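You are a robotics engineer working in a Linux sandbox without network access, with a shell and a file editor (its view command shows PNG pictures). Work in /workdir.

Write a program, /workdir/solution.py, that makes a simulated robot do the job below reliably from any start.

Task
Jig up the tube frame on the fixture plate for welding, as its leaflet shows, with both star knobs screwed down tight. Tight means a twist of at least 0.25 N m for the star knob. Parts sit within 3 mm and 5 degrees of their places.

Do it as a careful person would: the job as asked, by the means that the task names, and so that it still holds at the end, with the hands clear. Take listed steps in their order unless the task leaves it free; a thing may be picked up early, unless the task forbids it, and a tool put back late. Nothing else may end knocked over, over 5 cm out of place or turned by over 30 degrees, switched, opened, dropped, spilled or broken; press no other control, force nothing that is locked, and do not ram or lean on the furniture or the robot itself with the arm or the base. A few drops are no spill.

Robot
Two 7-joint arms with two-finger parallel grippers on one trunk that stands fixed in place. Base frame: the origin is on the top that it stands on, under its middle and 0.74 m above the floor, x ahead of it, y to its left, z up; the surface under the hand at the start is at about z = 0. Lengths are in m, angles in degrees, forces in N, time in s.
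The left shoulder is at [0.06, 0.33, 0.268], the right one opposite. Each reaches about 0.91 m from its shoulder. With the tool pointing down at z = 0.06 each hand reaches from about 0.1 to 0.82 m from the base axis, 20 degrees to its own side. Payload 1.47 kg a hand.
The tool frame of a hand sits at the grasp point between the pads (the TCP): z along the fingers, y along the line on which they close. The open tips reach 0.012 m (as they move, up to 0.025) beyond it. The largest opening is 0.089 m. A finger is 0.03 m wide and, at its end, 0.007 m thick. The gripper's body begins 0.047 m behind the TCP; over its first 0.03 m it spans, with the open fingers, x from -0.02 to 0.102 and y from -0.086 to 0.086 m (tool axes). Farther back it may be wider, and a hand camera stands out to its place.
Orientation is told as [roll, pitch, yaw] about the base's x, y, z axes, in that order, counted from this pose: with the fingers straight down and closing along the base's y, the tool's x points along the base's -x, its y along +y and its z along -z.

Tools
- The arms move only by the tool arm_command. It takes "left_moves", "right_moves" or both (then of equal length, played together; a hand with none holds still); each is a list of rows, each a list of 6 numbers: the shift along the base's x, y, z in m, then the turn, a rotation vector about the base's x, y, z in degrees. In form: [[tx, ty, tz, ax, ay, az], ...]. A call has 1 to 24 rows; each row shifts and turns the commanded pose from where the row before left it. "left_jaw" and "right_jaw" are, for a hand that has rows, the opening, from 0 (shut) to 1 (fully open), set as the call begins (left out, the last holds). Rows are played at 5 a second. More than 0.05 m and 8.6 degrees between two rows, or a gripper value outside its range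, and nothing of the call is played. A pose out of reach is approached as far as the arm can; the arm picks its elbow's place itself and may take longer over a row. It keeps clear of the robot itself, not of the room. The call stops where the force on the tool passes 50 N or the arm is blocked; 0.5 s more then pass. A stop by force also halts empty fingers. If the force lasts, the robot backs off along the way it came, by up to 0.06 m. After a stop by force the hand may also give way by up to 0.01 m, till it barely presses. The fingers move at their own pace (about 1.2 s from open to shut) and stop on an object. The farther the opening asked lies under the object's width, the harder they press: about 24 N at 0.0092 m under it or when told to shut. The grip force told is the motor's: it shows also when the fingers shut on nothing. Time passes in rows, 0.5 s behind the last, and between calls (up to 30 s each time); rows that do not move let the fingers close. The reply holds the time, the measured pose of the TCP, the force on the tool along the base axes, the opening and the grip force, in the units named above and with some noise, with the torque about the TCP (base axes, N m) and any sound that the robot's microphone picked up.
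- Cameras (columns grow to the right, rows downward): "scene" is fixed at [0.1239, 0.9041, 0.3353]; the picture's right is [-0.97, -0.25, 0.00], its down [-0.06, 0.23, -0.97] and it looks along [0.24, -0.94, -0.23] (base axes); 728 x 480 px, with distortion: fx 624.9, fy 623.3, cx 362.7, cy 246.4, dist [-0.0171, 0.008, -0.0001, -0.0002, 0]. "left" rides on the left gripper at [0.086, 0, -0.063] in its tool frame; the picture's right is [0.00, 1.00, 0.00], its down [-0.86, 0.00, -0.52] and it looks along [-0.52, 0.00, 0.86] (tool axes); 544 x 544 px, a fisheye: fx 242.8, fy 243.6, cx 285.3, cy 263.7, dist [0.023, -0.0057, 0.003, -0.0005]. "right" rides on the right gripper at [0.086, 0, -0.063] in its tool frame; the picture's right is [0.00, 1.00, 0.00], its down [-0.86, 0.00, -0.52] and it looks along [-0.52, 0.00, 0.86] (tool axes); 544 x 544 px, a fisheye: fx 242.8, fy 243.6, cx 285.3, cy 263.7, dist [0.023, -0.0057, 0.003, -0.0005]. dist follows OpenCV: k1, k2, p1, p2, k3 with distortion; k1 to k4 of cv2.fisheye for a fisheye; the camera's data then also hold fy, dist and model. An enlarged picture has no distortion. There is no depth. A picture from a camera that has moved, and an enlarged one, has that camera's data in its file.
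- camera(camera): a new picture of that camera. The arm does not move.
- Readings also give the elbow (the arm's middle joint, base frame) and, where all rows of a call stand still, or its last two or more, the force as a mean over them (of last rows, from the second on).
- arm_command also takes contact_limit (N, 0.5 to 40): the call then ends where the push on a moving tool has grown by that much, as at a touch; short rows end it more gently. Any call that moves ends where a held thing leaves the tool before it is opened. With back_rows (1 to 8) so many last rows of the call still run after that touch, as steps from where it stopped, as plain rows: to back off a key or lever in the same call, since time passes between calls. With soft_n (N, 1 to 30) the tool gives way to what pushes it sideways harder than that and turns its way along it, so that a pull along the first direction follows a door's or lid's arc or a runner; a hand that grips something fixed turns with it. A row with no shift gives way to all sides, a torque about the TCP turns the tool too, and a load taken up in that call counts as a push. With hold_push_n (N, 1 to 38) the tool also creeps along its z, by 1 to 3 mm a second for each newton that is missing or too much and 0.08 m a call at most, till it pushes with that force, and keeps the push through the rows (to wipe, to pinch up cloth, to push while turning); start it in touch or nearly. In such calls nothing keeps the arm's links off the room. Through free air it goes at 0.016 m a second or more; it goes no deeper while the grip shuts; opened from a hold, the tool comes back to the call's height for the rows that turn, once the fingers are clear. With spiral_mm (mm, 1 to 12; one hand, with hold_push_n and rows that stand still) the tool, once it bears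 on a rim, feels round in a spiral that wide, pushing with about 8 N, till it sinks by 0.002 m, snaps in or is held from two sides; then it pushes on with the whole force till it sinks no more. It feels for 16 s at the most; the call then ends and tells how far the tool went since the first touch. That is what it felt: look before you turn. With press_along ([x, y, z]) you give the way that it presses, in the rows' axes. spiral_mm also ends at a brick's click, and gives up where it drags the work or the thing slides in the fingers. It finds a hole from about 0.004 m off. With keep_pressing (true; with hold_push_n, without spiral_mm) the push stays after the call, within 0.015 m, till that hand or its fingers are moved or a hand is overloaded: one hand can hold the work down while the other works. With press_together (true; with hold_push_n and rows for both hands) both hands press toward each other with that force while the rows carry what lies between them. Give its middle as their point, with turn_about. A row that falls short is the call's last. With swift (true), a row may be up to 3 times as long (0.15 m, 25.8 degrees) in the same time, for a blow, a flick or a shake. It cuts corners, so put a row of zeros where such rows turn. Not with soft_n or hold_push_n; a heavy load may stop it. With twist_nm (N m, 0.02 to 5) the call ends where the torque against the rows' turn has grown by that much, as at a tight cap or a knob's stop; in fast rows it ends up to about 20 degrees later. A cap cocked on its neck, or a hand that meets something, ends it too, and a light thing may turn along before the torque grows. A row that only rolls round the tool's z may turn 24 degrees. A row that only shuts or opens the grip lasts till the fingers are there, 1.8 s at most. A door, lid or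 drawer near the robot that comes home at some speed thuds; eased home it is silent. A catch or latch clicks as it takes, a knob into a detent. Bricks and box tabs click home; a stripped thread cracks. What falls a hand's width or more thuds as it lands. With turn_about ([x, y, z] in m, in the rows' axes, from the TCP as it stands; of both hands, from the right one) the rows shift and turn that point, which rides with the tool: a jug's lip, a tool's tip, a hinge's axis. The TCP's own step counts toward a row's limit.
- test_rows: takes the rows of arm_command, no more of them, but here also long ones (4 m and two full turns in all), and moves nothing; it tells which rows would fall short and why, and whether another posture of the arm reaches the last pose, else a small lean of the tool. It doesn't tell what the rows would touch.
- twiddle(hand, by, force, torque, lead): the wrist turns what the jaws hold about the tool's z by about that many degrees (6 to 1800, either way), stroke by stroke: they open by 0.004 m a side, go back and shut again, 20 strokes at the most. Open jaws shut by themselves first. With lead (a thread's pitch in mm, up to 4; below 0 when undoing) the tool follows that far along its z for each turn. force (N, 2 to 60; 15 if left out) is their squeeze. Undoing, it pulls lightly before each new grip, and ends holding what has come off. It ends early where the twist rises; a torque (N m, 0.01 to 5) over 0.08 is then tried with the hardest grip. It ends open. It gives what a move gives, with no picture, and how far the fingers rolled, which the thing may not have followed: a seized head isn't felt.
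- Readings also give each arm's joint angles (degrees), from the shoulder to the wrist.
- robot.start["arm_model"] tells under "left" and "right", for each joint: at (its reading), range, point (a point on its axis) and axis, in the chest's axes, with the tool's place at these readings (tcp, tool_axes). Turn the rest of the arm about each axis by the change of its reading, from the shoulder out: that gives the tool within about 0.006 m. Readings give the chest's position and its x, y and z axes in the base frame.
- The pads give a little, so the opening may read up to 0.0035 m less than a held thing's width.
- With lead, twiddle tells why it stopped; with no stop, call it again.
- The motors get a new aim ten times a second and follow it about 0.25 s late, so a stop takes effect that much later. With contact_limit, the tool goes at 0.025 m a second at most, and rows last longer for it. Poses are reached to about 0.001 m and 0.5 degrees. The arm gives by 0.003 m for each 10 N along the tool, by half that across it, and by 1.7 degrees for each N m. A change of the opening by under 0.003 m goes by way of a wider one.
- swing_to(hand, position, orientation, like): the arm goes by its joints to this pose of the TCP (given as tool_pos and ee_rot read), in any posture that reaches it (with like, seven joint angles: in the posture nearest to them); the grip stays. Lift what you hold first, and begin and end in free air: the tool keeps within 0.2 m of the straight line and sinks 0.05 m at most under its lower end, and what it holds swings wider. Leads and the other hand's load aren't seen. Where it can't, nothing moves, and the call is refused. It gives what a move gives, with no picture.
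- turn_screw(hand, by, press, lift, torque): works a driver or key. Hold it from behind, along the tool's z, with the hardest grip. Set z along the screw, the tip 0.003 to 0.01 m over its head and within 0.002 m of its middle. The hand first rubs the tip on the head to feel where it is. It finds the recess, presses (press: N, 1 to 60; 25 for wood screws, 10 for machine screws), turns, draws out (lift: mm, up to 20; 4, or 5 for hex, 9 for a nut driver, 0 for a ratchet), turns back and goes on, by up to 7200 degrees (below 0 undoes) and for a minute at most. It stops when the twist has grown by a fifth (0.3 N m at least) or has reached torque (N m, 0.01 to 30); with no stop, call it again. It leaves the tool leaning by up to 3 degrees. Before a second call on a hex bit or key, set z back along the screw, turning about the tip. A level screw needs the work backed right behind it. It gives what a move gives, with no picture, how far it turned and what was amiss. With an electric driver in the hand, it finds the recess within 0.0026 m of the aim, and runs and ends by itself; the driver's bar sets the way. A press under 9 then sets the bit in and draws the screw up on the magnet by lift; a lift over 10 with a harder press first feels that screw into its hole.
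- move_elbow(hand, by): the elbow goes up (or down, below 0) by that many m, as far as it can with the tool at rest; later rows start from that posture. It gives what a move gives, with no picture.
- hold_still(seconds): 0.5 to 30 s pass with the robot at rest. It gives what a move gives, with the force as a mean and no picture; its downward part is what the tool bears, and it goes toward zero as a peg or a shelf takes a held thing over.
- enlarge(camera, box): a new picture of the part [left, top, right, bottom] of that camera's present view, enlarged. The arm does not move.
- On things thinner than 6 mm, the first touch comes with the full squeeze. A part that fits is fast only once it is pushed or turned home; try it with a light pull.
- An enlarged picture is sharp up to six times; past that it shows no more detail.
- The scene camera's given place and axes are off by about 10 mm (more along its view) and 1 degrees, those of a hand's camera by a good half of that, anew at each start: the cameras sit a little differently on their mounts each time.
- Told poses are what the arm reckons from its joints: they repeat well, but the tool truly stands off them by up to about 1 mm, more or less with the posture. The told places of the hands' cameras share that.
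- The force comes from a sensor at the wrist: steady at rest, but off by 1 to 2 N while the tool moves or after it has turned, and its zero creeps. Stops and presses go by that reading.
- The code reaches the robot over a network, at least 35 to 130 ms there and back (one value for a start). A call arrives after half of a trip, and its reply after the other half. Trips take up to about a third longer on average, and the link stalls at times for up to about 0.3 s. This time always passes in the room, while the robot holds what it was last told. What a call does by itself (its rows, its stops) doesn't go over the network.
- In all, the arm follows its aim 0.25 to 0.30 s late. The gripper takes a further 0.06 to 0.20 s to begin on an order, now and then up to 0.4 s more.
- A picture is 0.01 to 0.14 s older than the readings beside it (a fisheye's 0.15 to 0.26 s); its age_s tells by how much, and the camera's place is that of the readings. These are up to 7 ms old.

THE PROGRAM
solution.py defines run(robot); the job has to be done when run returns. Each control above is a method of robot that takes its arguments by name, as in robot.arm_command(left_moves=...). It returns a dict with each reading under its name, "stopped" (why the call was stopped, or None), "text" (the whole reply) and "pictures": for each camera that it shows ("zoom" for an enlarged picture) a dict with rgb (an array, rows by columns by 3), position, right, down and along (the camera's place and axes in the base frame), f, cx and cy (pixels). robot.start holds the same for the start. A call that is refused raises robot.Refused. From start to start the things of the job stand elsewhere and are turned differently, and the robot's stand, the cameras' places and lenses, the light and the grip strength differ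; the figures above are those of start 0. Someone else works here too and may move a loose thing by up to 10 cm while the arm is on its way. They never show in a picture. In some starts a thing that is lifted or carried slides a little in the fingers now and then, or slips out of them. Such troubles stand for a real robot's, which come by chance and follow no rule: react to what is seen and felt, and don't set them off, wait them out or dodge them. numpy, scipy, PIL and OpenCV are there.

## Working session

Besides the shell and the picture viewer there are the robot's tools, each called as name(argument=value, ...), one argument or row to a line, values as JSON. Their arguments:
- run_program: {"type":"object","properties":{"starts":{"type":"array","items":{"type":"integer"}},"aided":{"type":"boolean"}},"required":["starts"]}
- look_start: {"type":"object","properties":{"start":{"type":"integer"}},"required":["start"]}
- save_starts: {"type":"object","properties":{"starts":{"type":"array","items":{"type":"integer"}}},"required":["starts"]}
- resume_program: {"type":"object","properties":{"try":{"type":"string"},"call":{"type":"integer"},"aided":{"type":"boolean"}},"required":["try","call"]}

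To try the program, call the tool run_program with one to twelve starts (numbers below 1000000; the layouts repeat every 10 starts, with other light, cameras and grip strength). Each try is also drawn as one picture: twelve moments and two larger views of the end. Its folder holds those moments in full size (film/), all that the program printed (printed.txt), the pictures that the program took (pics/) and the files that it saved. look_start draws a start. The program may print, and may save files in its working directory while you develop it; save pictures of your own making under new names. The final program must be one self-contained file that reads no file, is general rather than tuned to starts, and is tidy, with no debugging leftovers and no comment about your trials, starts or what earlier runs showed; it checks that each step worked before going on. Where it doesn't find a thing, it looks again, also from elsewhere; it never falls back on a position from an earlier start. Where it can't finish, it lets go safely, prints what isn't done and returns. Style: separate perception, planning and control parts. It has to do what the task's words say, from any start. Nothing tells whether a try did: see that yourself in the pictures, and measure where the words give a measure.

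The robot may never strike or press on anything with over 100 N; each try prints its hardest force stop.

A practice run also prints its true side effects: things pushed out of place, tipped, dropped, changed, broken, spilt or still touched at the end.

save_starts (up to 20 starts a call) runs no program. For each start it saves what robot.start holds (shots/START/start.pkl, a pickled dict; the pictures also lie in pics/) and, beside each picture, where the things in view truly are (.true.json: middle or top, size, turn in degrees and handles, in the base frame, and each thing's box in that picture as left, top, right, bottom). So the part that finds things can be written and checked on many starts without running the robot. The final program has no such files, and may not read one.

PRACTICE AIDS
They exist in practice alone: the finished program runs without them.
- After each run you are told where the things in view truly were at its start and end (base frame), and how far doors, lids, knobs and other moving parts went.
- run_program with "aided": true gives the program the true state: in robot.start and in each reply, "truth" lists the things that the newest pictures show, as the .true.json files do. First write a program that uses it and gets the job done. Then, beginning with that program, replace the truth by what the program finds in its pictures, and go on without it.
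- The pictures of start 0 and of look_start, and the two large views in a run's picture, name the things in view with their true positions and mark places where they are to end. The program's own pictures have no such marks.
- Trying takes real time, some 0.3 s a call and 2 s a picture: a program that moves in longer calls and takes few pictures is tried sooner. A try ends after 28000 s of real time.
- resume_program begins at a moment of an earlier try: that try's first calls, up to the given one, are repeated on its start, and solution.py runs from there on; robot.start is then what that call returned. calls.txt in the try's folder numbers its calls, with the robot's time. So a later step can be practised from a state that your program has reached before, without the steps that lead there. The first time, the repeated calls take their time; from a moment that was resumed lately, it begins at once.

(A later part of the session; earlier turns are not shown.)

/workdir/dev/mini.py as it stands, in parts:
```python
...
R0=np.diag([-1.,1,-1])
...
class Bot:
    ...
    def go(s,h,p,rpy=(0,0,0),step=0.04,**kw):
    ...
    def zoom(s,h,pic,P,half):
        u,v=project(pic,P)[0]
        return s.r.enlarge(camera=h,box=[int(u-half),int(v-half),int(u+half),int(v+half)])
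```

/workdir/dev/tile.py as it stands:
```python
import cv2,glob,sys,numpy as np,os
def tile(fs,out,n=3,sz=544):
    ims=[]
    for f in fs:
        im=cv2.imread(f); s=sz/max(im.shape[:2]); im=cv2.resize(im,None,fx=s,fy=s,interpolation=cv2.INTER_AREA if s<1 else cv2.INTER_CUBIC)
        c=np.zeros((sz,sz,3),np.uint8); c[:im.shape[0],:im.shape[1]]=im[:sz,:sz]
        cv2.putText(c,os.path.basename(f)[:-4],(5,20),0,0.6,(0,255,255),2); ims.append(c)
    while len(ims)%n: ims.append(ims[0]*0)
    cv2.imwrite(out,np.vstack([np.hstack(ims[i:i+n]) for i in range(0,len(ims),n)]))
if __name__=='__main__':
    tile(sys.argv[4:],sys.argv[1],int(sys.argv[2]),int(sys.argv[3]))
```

View /workdir/dev/a.png

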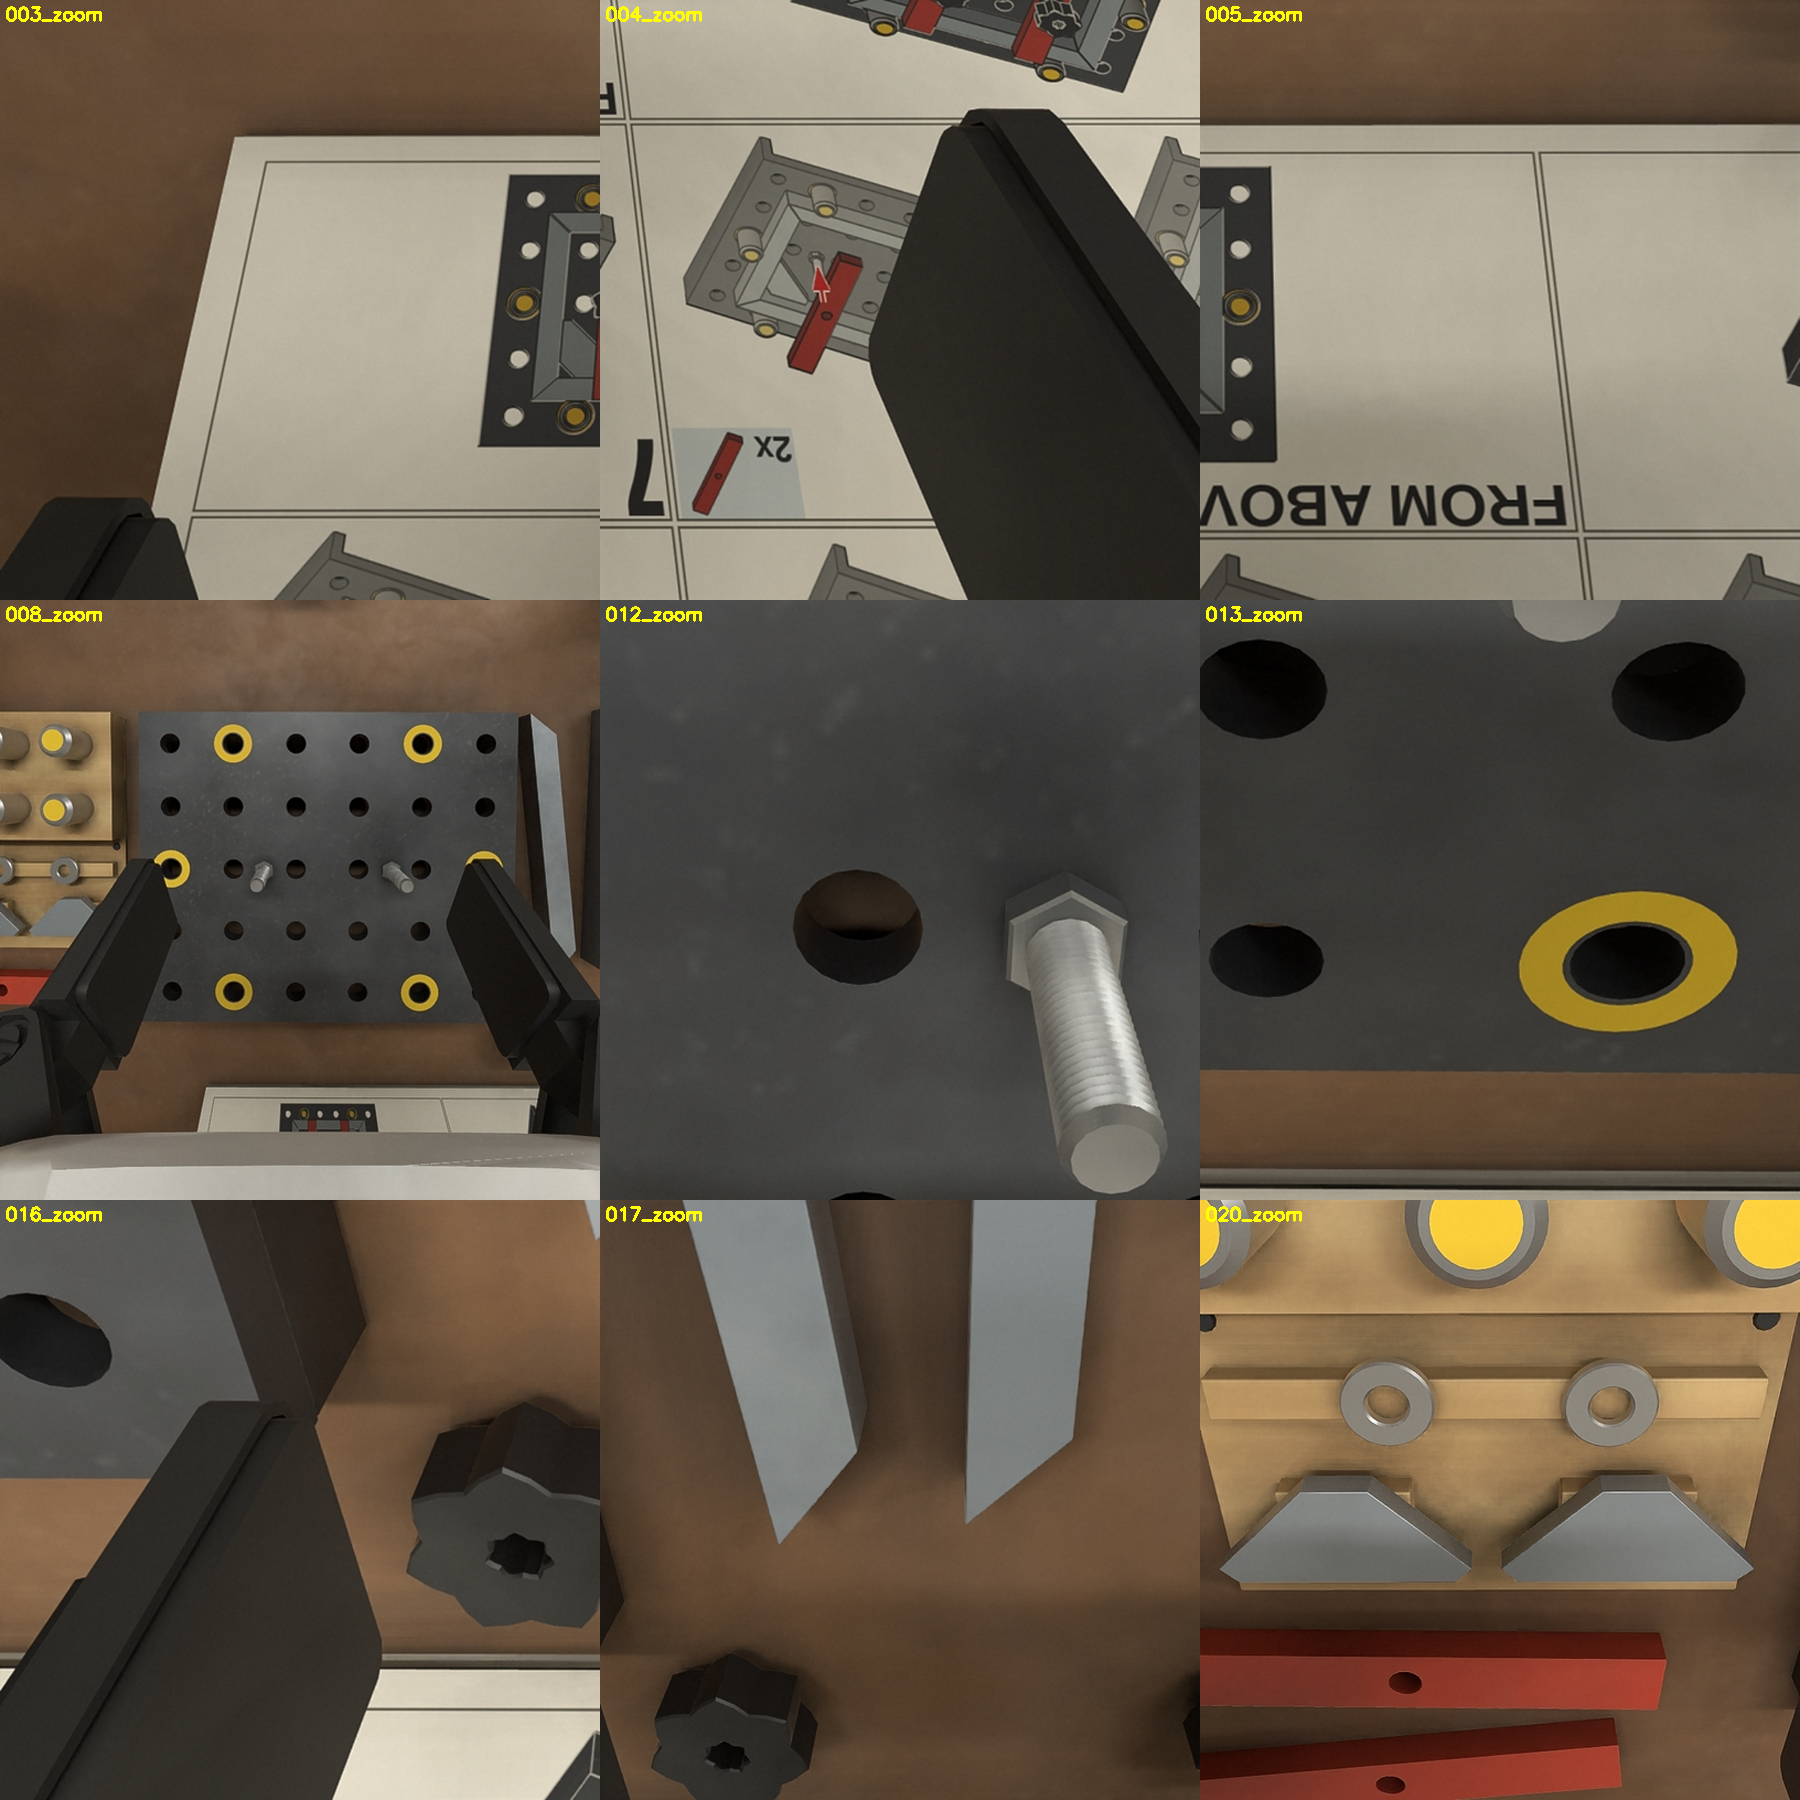

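View /workdir/dev/b.png

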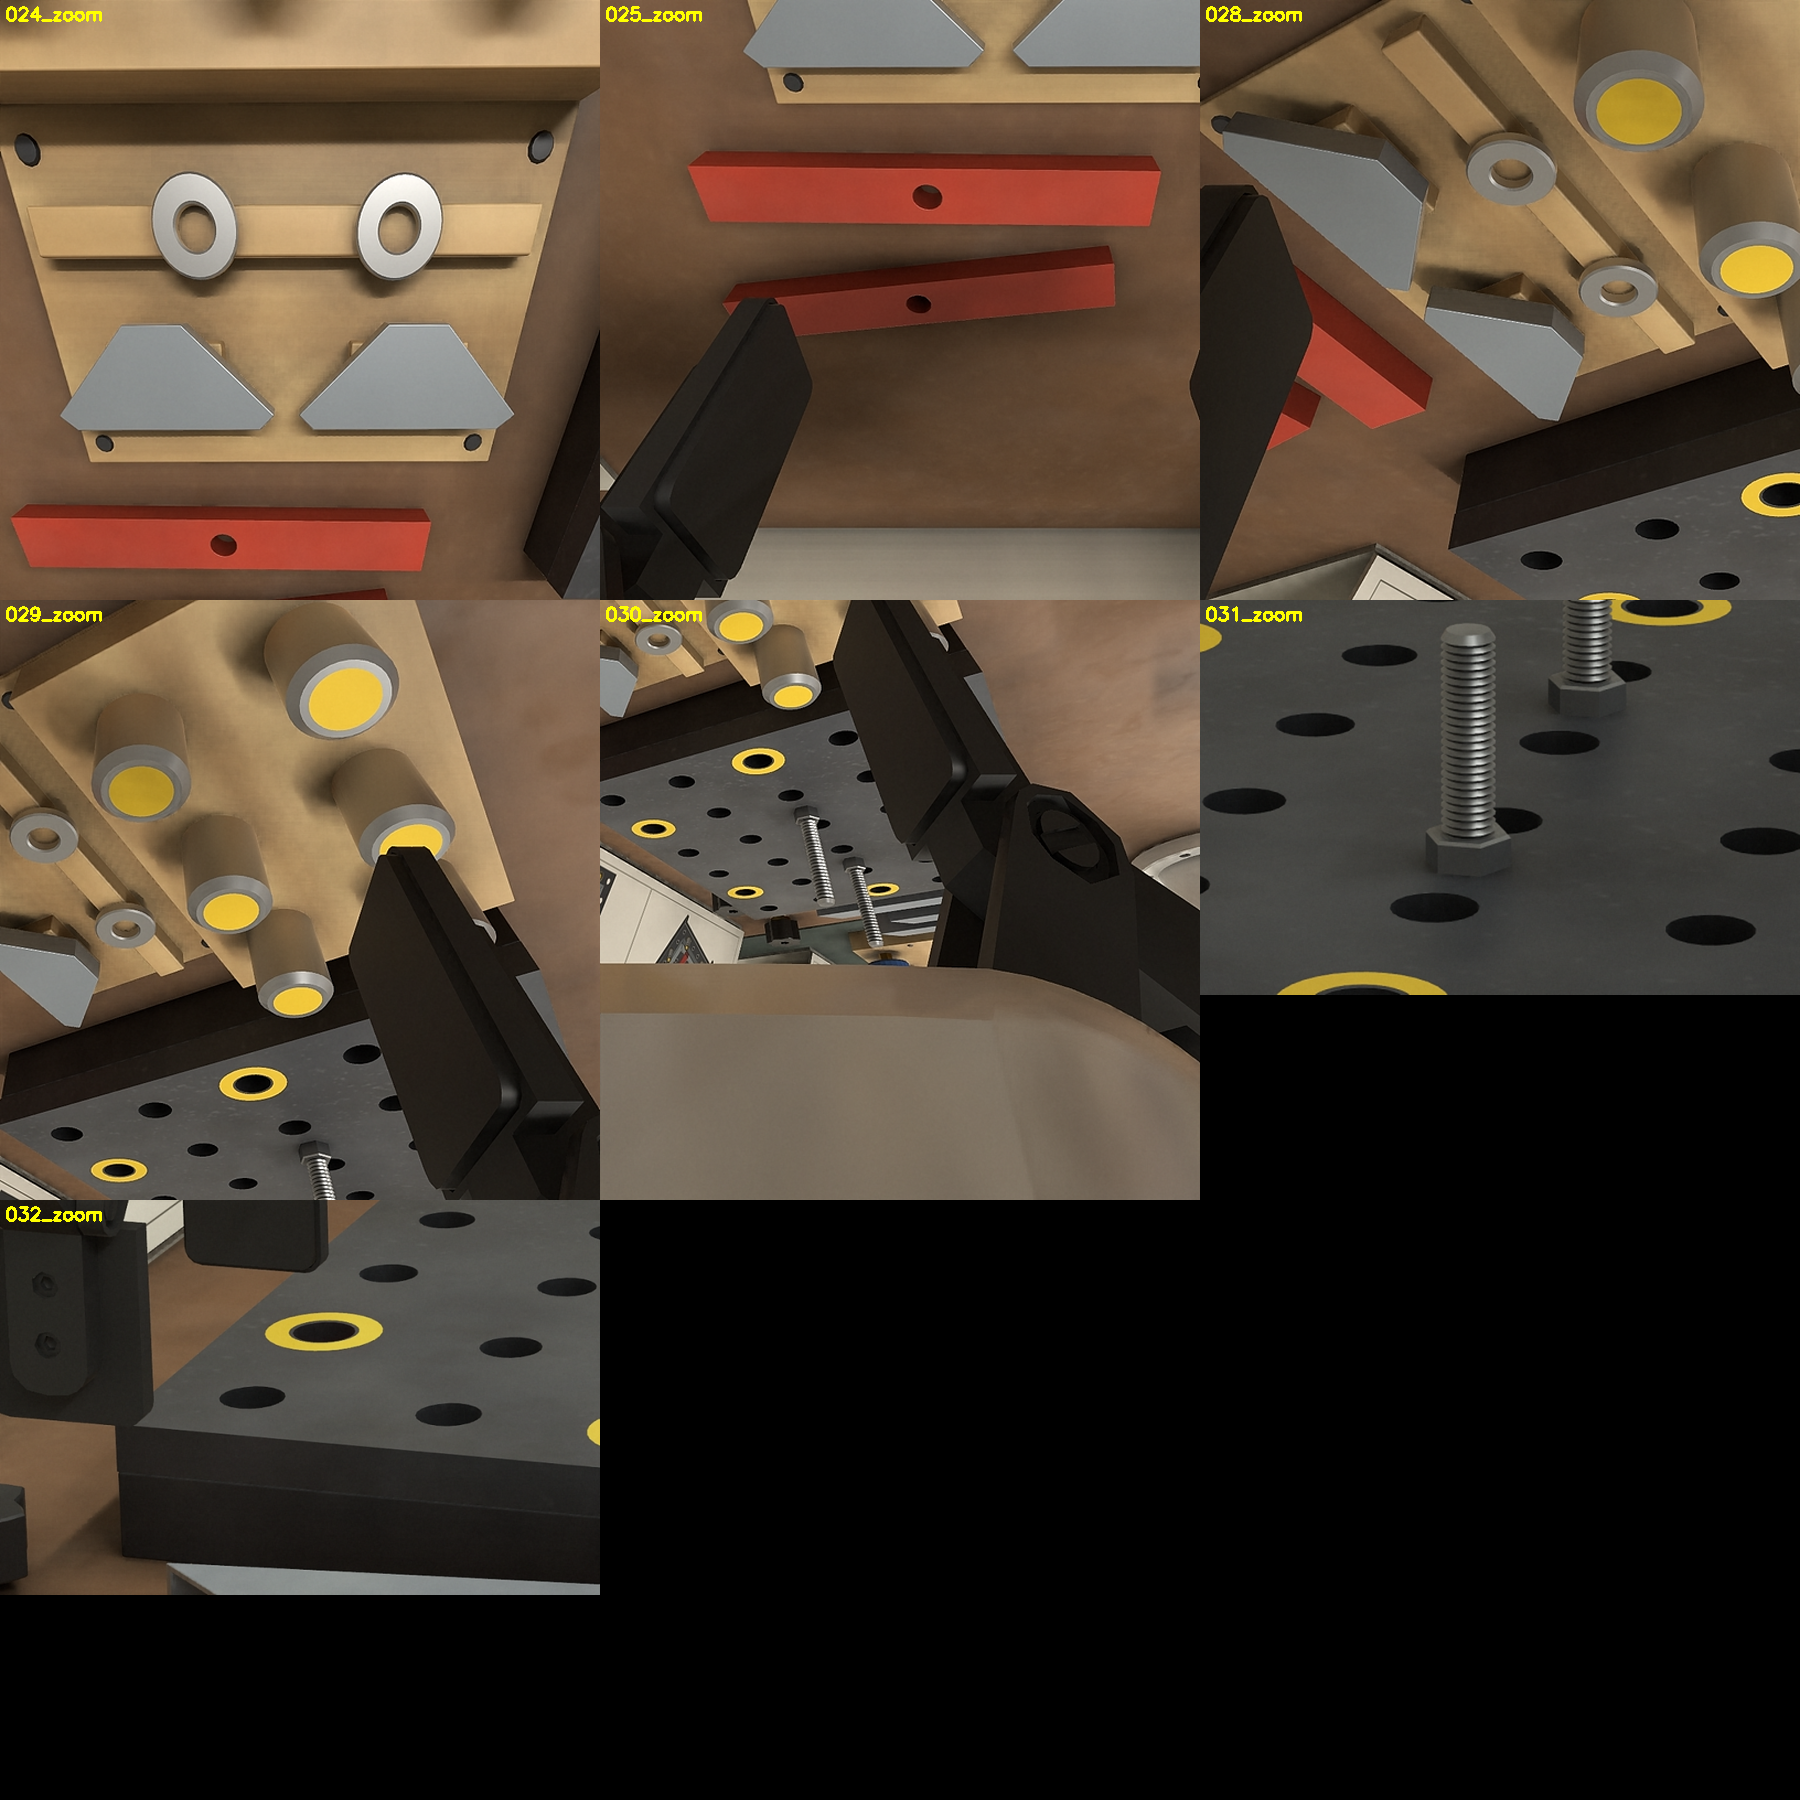

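```bash
cd /workdir; cat dev/mini.py > solution.py; cat >> solution.py <<'E'
def run(robot):
    b=Bot(robot)
    def shot(h):
        robot.hold_still(seconds=0.6)
        return robot.camera(camera=h)['pictures'][h]
    b.go('right',[0.35,-0.35,0.3])
    for p,r in [([0.36,0.0,0.2],(0,0,0)),([0.31,0.05,0.17],(0,0,90)),([0.26,0.0,0.2],(0,0,180)),([0.31,0.02,0.2],(0,25,90)),([0.34,0.0,0.2],(0,25,0)),([0.36,0.05,0.13],(0,0,0))]:
        b.go('left',p,r); pic=shot('left')
    b.zoom('left',pic,[0.31,0.05,0.06],50)
    b.go('left',[0.31,0.15,0.11],(0,0,-45)); pic=shot('left'); b.zoom('left',pic,[0.31,0.05,0.06],50)
    b.go('left',[0.45,0.2,0.12],(0,0,0)); pic=shot('left'); b.zoom('left',pic,[0.47,0.16,0.01],50)
    b.go('left',[0.45,0.2,0.12],(0,0,90)); pic=shot('left'); b.zoom('left',pic,[0.47,0.16,0.01],50)
    b.go('left',[0.35,0.28,0.15],(0,0,90)); pic=shot('left')
    b.go('left',[0.35,0.28,0.15],(0,0,0)); pic=shot('left')
    b.go('left',[0.35,0.35,0.3],(0,0,0)); pic=shot('left')
    for p,r in [([0.36,0.0,0.2],(0,0,0)),([0.31,-0.05,0.17],(0,0,-90)),([0.26,0.0,0.2],(0,0,-180)),([0.31,-0.02,0.2],(0,25,-90)),([0.34,0.0,0.2],(0,25,0)),([0.36,-0.05,0.13],(0,0,0))]:
        b.go('right',p,r); pic=shot('right')
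    b.go('right',[0.40,-0.24,0.12],(0,0,0)); pic=shot('right'); b.zoom('right',pic,[0.36,-0.24,0.015],90); b.zoom('right',pic,[0.44,-0.27,0.015],90)
    b.go('right',[0.36,-0.26,0.12],(0,0,-90)); pic=shot('right'); b.zoom('right',pic,[0.36,-0.24,0.015],90)
    b.go('right',[0.29,-0.24,0.13],(0,0,0)); pic=shot('right'); b.zoom('right',pic,[0.255,-0.24,0.04],110)
    b.go('right',[0.42,0.03,0.22],(0,0,0)); pic=shot('right'); b.zoom('right',pic,[0.565,0.03,0.045],40);
    b.go('right',[0.42,0.2,0.22],(0,0,0)); pic=shot('right'); b.zoom('right',pic,[0.60,0.25,0.11],50);
E
```

```text
(no output)
```

run_program(
  starts=[0],
  aided=true,
)

```text
start 0: the program ran to its end; ended at 93 s after 80 calls; force stops 0; side effects: none; picture: runs/005_start0/film.png
truly, at the start (base frame, m): stop pin middle [0.227, -0.19, 0.029], turned -90.0 degrees; stop pin middle [0.227, -0.242, 0.029], turned -90.0 degrees; stop pin middle [0.227, -0.294, 0.029], turned -90.0 degrees; stop pin middle [0.279, -0.19, 0.029], turned -90.0 degrees; stop pin middle [0.279, -0.242, 0.029], turned -90.0 degrees; stop pin middle [0.279, -0.294, 0.029], turned -90.0 degrees; long tube middle [0.309, 0.207, 0.01], turned 7.0 degrees; short tube middle [0.27, 0.313, 0.01], turned 0.0 degrees; corner gusset middle [0.373, -0.202, 0.016], turned -90.0 degrees; clamp bar middle [0.441, -0.27, 0.006], turned -1.0 degrees; clamp washer middle [0.334, -0.21, 0.014], turned -90.0 degrees; long tube middle [0.304, 0.26, 0.01], turned -1.0 degrees; short tube middle [0.292, 0.354, 0.01], turned 0.0 degrees; corner gusset middle [0.373, -0.282, 0.016], turned -90.0 degrees; clamp bar middle [0.498, -0.279, 0.006], turned 8.0 degrees; clamp washer middle [0.334, -0.266, 0.014],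 turned -92.0 degrees
truly, at the end (base frame, m): stop pin middle [0.227, -0.19, 0.029], turned -90.0 degrees; stop pin middle [0.227, -0.242, 0.029], turned -90.0 degrees; stop pin middle [0.227, -0.294, 0.029], turned -90.0 degrees; stop pin middle [0.279, -0.19, 0.029], turned -90.0 degrees; stop pin middle [0.279, -0.242, 0.029], turned -90.0 degrees; stop pin middle [0.279, -0.294, 0.029], turned -90.0 degrees; long tube middle [0.309, 0.207, 0.01], turned 7.0 degrees; short tube middle [0.27, 0.313, 0.01], turned 0.0 degrees; corner gusset middle [0.373, -0.202, 0.016], turned -90.0 degrees; clamp bar middle [0.441, -0.27, 0.006], turned -1.0 degrees; clamp washer middle [0.334, -0.21, 0.014], turned -90.0 degrees; long tube middle [0.304, 0.26, 0.01], turned -1.0 degrees; short tube middle [0.292, 0.354, 0.01], turned 0.0 degrees; corner gusset middle [0.373, -0.282, 0.016], turned -90.0 degrees; clamp bar middle [0.498, -0.279, 0.006], turned 8.0 degrees; clamp washer middle [0.334, -0.266, 0.014], turned -92.0 degrees
right [ 0.35 -0.35  0.3 ] (0, 0, 0) -> [0.3495, -0.3502, 0.3001] [0.0, 0.0, 0.1] None 1.8
left [0.36 0.   0.2 ] (0, 0, 0) -> [0.3597, -0.0004, 0.2] [0.1, 0.0, 0.0] None 4.0
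left [0.31 0.05 0.17] (0, 0, 90) -> [0.3091, 0.0502, 0.1699] [-0.3, 0.0, 90.2] None 8.5
left [0.26 0.   0.2 ] (0, 0, 180) -> [0.2586, -0.0002, 0.2003] [-0.1, 0.1, 179.8] None 13.1
left [0.31 0.02 0.2 ] (0, 25, 90) -> [0.3091, 0.0199, 0.2004] [-0.3, 24.8, 90.1] None 17.7
left [0.34 0.   0.2 ] (0, 25, 0) -> [0.3395, -0.0003, 0.2] [0.1, 25.1, 0.1] None 22.2
left [0.36 0.05 0.13] (0, 0, 0) -> [0.3595, 0.0499, 0.1296] [-0.2, 0.1, -0.2] None 25.2
left [0.31 0.15 0.11] (0, 0, -45) -> [0.3094, 0.1497, 0.11] [-0.2, -0.1, -44.9] None 28.6
left [0.45 0.2  0.12] (0, 0, 0) -> [0.4498, 0.1998, 0.1203] [0.0, -0.1, 0.0] None 32.0
left [0.45 0.2  0.12] (0, 0, 90) -> [0.4496, 0.1996, 0.1203] [-0.1, -0.1, 89.8] None 36.7
left [0.35 0.28 0.15] (0, 0, 90) -> [0.3494, 0.28, 0.1504] [-0.1, 0.0, 89.8] None 39.7
left [0.35 0.28 0.15] (0, 0, 0) -> [0.3494, 0.2799, 0.1502] [-0.1, 0.0, -0.2] None 44.3
left [0.35 0.35 0.3 ] (0, 0, 0) -> [0.3492, 0.3492, 0.3006] [-0.1, 0.0, -0.1] None 47.4
right [0.36 0.   0.2 ] (0, 0, 0) -> [0.3594, -0.0005, 0.2002] [-0.1, 0.0, 0.1] None 51.6
right [ 0.31 -0.05  0.17] (0, 0, -90) -> [0.3091, -0.051, 0.1701] [0.1, 0.1, -89.9] None 56.2
right [0.26 0.   0.2 ] (0, 0, -180) -> [0.2592, -0.0004, 0.2] [0.1, -0.1, -179.9] None 60.7
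right [ 0.31 -0.02  0.2 ] (0, 25, -90) -> [0.3094, -0.0213, 0.2001] [0.0, 25.0, -90.1] None 65.3
right [0.34 0.   0.2 ] (0, 25, 0) -> [0.3391, -0.0009, 0.2006] [0.1, 25.0, 0.0] None 69.9
right [ 0.36 -0.05  0.13] (0, 0, 0) -> [0.3593, -0.0506, 0.1303] [0.1, 0.0, 0.0] None 72.8
right [ 0.4  -0.24  0.12] (0, 0, 0) -> [0.3991, -0.2408, 0.12] [0.2, 0.0, -0.1] None 76.0
right [ 0.36 -0.26  0.12] (0, 0, -90) -> [0.3596, -0.2605, 0.1202] [0.1, 0.1, -90.1] None 80.7
right [ 0.29 -0.24  0.13] (0, 0, 0) -> [0.2899, -0.24, 0.1299] [0.0, -0.1, 0.0] None 85.3
right [0.42 0.03 0.22] (0, 0, 0) -> [0.42, 0.0304, 0.2191] [0.0, -0.1, 0.0] None 89.1
right [0.42 0.2  0.22] (0, 0, 0) -> [0.4198, 0.1122, 0.2192] [0.1, 0.1, -0.2] None 91.6
```

```bash
cd /workdir; cd runs/005_start0/pics; fs=$(ls *left.png *right.png | sort | tail -n +3); echo $fs; python3 /workdir/dev/tile.py /workdir/dev/a.png 6 320 $fs; python3 /workdir/dev/tile.py /workdir/dev/b.png 4 480 *zoom.png
```

```text
005_left.png 008_left.png 012_left.png 016_left.png 019_left.png 023_left.png 027_left.png 032_left.png 037_left.png 041_left.png 045_left.png 048_left.png 052_right.png 056_right.png 059_right.png 063_right.png 067_right.png 070_right.png 074_right.png 079_right.png 084_right.png 088_right.png 093_right.png
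```

View /workdir/dev/a.png

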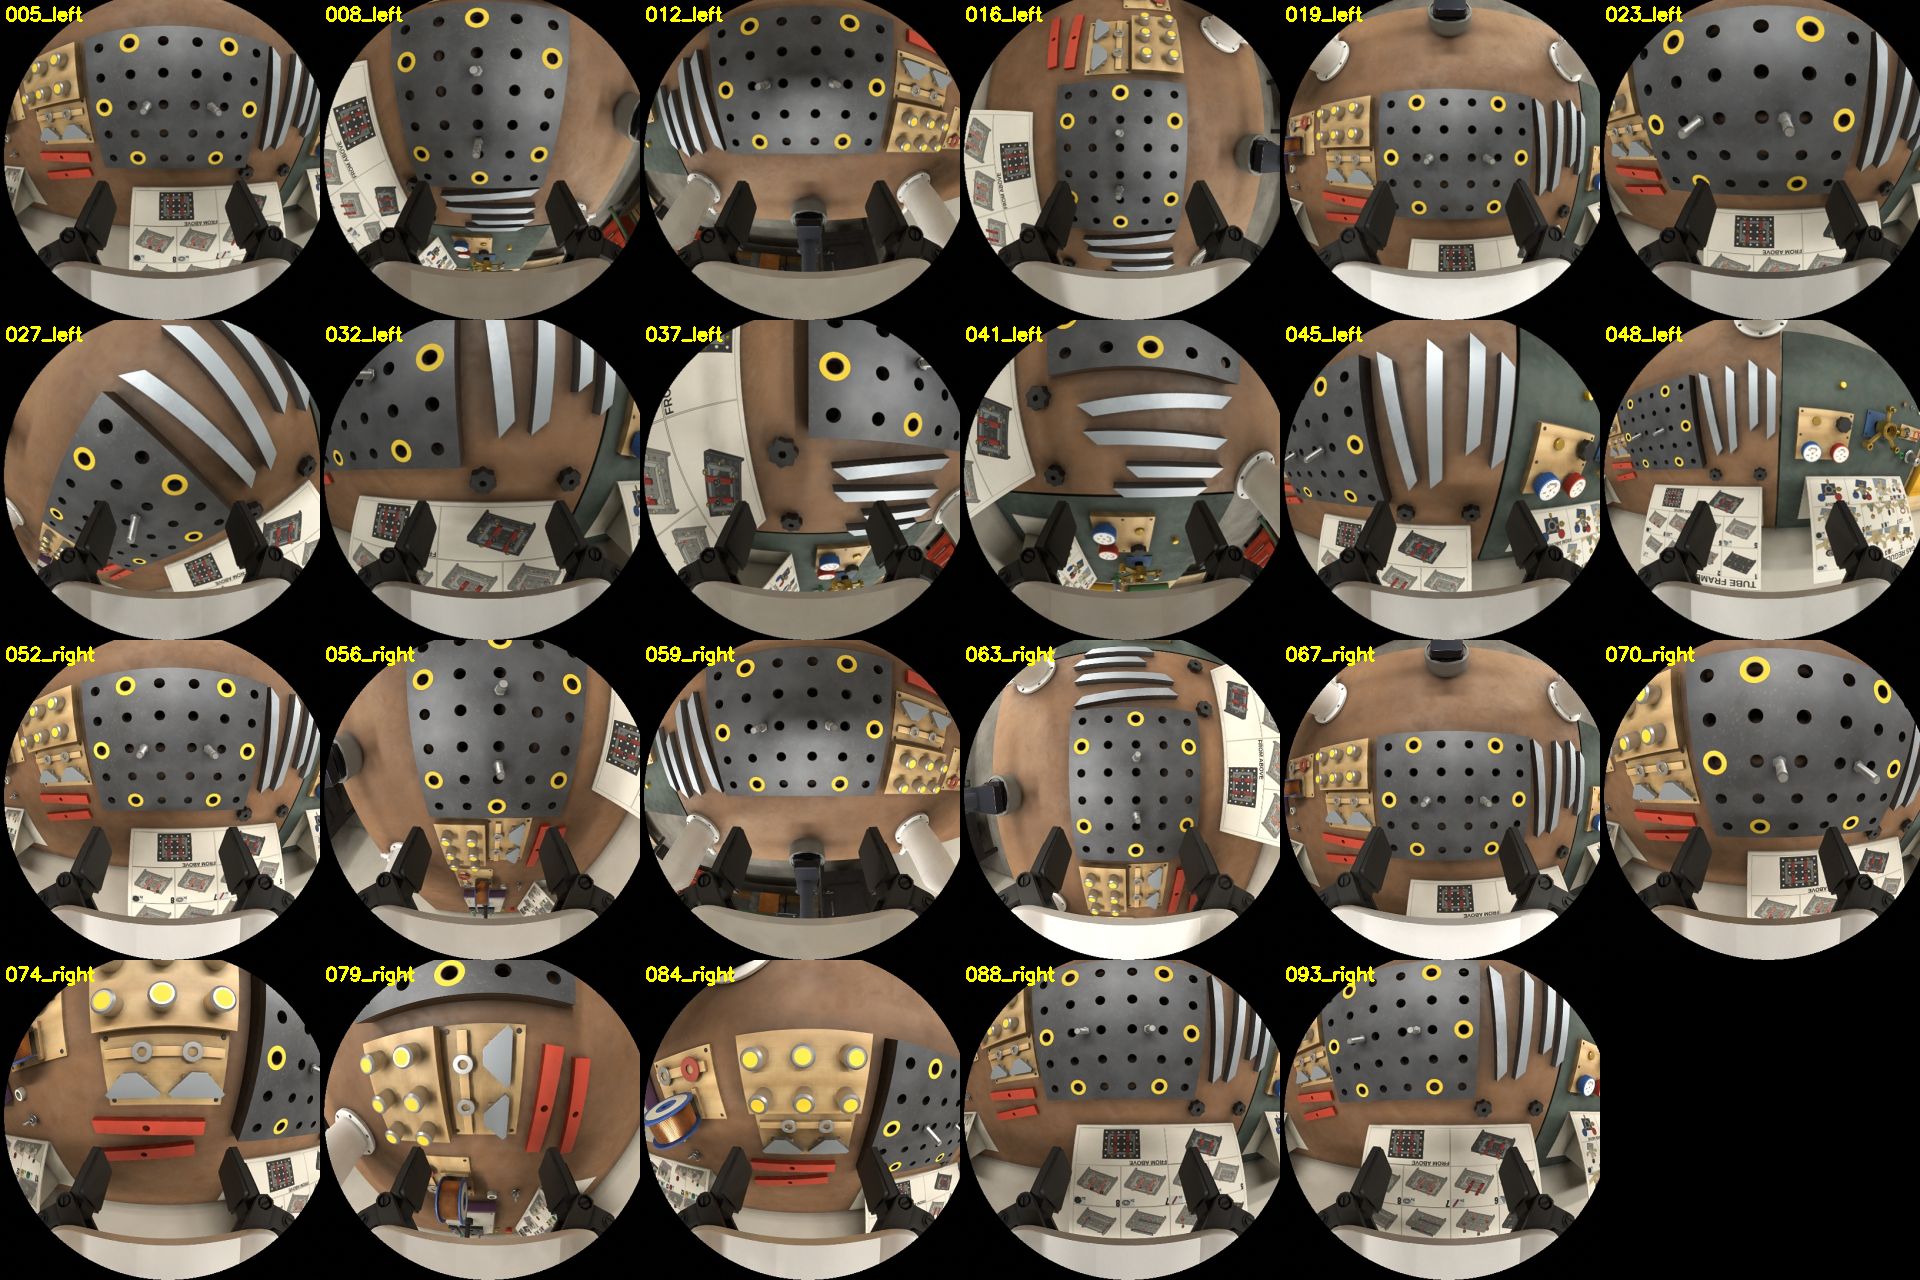

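View /workdir/dev/b.png

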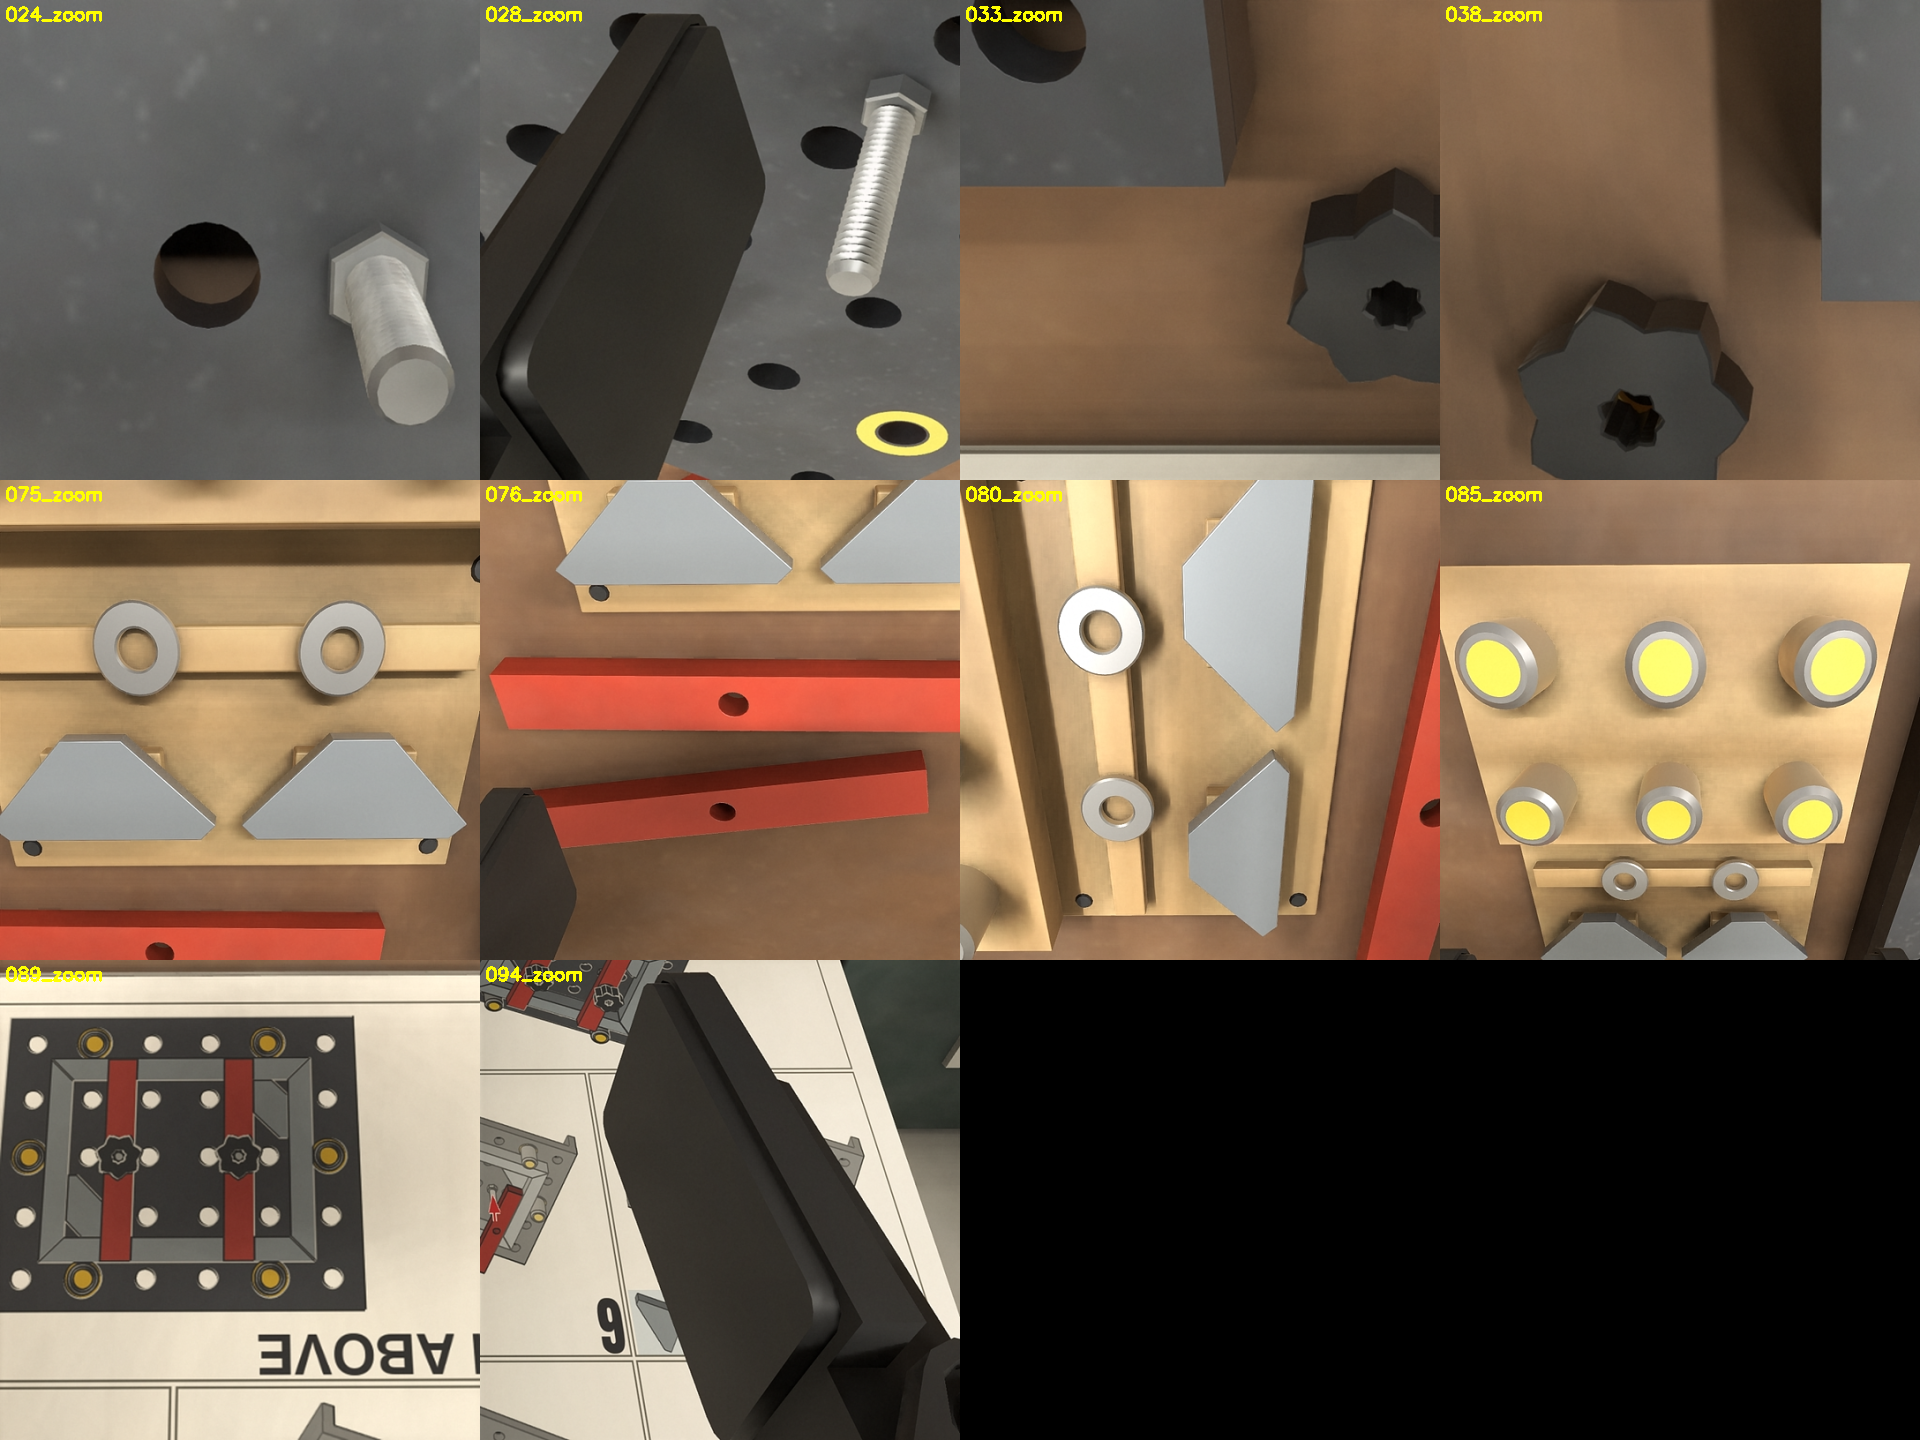

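```bash
cd /workdir; cat > dev/cal0.py <<'E'
import numpy as np, cv2, json, glob
from scipy.spatial.transform import Rotation as Rot
from scipy.optimize import least_squares
from scipy.ndimage import map_coordinates
def load(f):
    d=json.load(open(f[:-4]+'.json')); d={k:(np.array(v) if isinstance(v,list) else v) for k,v in d.items()}
    d['rgb']=cv2.imread(f)[:,:,::-1].copy(); return d
class View:
    def __init__(s,p,corr=np.zeros(6)):
        s.p=p; s.img=p['rgb'].astype(np.float32)
        s.R0=Rot.from_matrix(np.array([p['right'],p['down'],p['along']]).T).as_matrix(); s.t0=np.array(p['position']); s.set(corr)
    def set(s,c):
        s.R=s.R0@Rot.from_rotvec(c[3:6]).as_matrix(); s.t=s.t0+s.R0@c[:3]; return s
    def project(s,P):
        p=s.p; c=(P-s.t)@s.R
        if p.get('model')=='fisheye':
            r=np.hypot(c[...,0],c[...,1])+1e-12; th=np.arctan2(r,c[...,2]); k=p['dist']
            d=th*(1+k[0]*th**2+k[1]*th**4+k[2]*th**6+k[3]*th**8)/r
        else: d=1/c[...,2]
        return np.stack([p['cx']+p['f']*d*c[...,0],p['cy']+p.get('fy',p['f'])*d*c[...,1]],-1)
    def sample(s,P):
        uv=s.project(P).astype(np.float32)
        return cv2.remap(s.img,uv[...,0],uv[...,1],cv2.INTER_CUBIC)
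    def ortho(s,c,half,z,res):
        g=np.arange(-half,half+res/2,res)
        X,Y=np.meshgrid(c[0]-g,c[1]-g,indexing='ij')
        return s.sample(np.stack([X,Y,np.full_like(X,z)],-1))
def circle(v,c,r,chan,sign,w):
    a=np.linspace(0,2*np.pi,36,endpoint=False); n=np.c_[np.cos(a),np.sin(a),0*a]
    o=np.linspace(-w,w,41)
    im=v.sample(c+n[:,None]*(r+o)[None,:,None])@chan
    g=sign*np.gradient(cv2.GaussianBlur(im,(0,0),sigmaX=1.5,sigmaY=0.01),axis=1)
    k=np.clip(g.argmax(1),1,39); i=np.arange(36)
    d=(g[i,k-1]-g[i,k+1])/(2*(g[i,k-1]-2*g[i,k]+g[i,k+1])-1e-9)
    off=o[k]+np.clip(d,-1,1)*(o[1]-o[0])
    A=np.c_[n[:,:2],np.ones(36)]; wt=np.ones(36)
    for _ in range(8):
        x=np.linalg.lstsq(A*wt[:,None],off*wt,rcond=None)[0]; e=off-A@x; wt=1/np.sqrt(1+(e/0.0002)**2)
    return c+[x[0],x[1],0],r+x[2],np.mean(np.abs(e)<0.0004)
G=np.array([[i*.05,j*.05-.125,0] for i in range(-2,3) for j in range(6)])
def plate(q): return G@Rot.from_euler('z',q[3]).as_matrix().T+q[:3]
def calib(fs):
    vs=[View(load(f)) for f in fs]; x=np.r_[np.zeros(6),0.31,0,0.03,0]
    for it,w in enumerate([0.007,0.005,0.003,0.002,0.002]):
        obs=[]
        for v in vs:
            v.set(x); o=[]; rs=[]
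            for k,c in enumerate(plate(x[6:])):
                uv=v.project(c)
                if np.hypot(*(uv-[285,264]))>250: continue
                ring=k in(1,4,12,17,25,28)
                if ring: c2,r,q=circle(v,c,0.015,np.array([.5,.5,-1]),-1,w)
                else: c2,r,q=circle(v,c,0.008,np.ones(3)/3,1,w)
                if q>0.75 and abs(r-(0.015 if ring else 0.008))<0.001: o.append((k,*v.project(c2))); rs.append(r)
            obs.append(np.array(o))
        def res(x):
            P=plate(x[6:]); return np.concatenate([(v.set(x).project(P[o[:,0].astype(int)])-o[:,1:]).ravel() for v,o in zip(vs,obs) if len(o)]+[x[:3]*10])
        s=least_squares(res,x,loss='soft_l1',f_scale=0.5,x_scale=0.001); x=s.x
        print(it,[len(o) for o in obs],np.round(x[:3]*1e3,2),np.round(np.degrees(x[3:6]),2),np.round(x[6:9]*1e3,2),np.round(np.degrees(x[9]),3),'rms',np.sqrt(np.mean(s.fun**2)).round(3))
    print(np.round(np.array(rs)*1e3,2))
    for v,o in zip(vs,obs):
        v.set(x)
        s=least_squares(lambda q:(v.project(plate(q)[o[:,0].astype(int)])-o[:,1:]).ravel(),x[6:],x_scale=0.001)
        print('  own',np.round((s.x-x[6:])[:3]*1e3,2),np.degrees(s.x[3]-x[9]).round(2),np.sqrt(np.mean(s.fun**2)).round(3))
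    return x
if __name__=='__main__':
    D='runs/005_start0/pics/'
    xl=calib([D+'%03d_left.png'%i for i in (5,8,12,16,19,23)])
    xr=calib([D+'%03d_right.png'%i for i in (52,56,59,63,67,70)])
    np.save('dev/x5.npy',np.array([xl,xr]))
E
python3 dev/cal0.py
```

```text
0 [0, 0, 0, 0, 0, 0] [0. 0. 0.] [0. 0. 0.] [310.   0.  30.] 0.0 rms 0.0
1 [0, 0, 0, 0, 0, 0] [0. 0. 0.] [0. 0. 0.] [310.   0.  30.] 0.0 rms 0.0
2 [0, 0, 0, 0, 0, 0] [0. 0. 0.] [0. 0. 0.] [310.   0.  30.] 0.0 rms 0.0
3 [0, 0, 0, 0, 0, 0] [0. 0. 0.] [0. 0. 0.] [310.   0.  30.] 0.0 rms 0.0
4 [0, 0, 0, 0, 0, 0] [0. 0. 0.] [0. 0. 0.] [310.   0.  30.] 0.0 rms 0.0
[]Traceback (most recent call last):
  File "/workdir/dev/cal0.py", line 68, in <module>
    xl=calib([D+'%03d_left.png'%i for i in (5,8,12,16,19,23)])
  File "/workdir/dev/cal0.py", line 63, in calib
    s=least_squares(lambda q:(v.project(plate(q)[o[:,0].astype(int)])-o[:,1:]).ravel(),x[6:],x_scale=0.001)
    return func(*args, **kwargs)
    vector_fun = VectorFunction(
        fun_wrapped,
    ...<6 lines>...
        workers=workers
    )
    self._update_fun()
    ~~~~~~~~~~~~~~~~^^
    self.f = self.fun_wrapped(xp_copy(self.x))
             ~~~~~~~~~~~~~~~~^^^^^^^^^^^^^^^^^
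    return np.atleast_1d(self.fun(x))
                         ~~~~~~~~^^^
    return self.f(x, *self.args, **self.kwargs)
           ~~~~~~^^^^^^^^^^^^^^^^^^^^^^^^^^^^^^
  File "/workdir/dev/cal0.py", line 63, in <lambda>
    s=least_squares(lambda q:(v.project(plate(q)[o[:,0].astype(int)])-o[:,1:]).ravel(),x[6:],x_scale=0.001)
                                                 ~^^^^^
IndexError: too many indices for array: array is 1-dimensional, but 2 were indexed
```

```bash
cd /workdir; python3 - <<'E'
import sys; sys.path.insert(0,'dev')
from cal0 import *
D='runs/005_start0/pics/'
ims=[View(load(D+f)).ortho([0.3,0],0.2,0.03,0.0008) for f in ['005_left.png','012_left.png','052_right.png']]
cv2.imwrite('dev/a.png',np.hstack(ims)[:,:,::-1].clip(0,255).astype(np.uint8))
E
```

```text
(no output)
```

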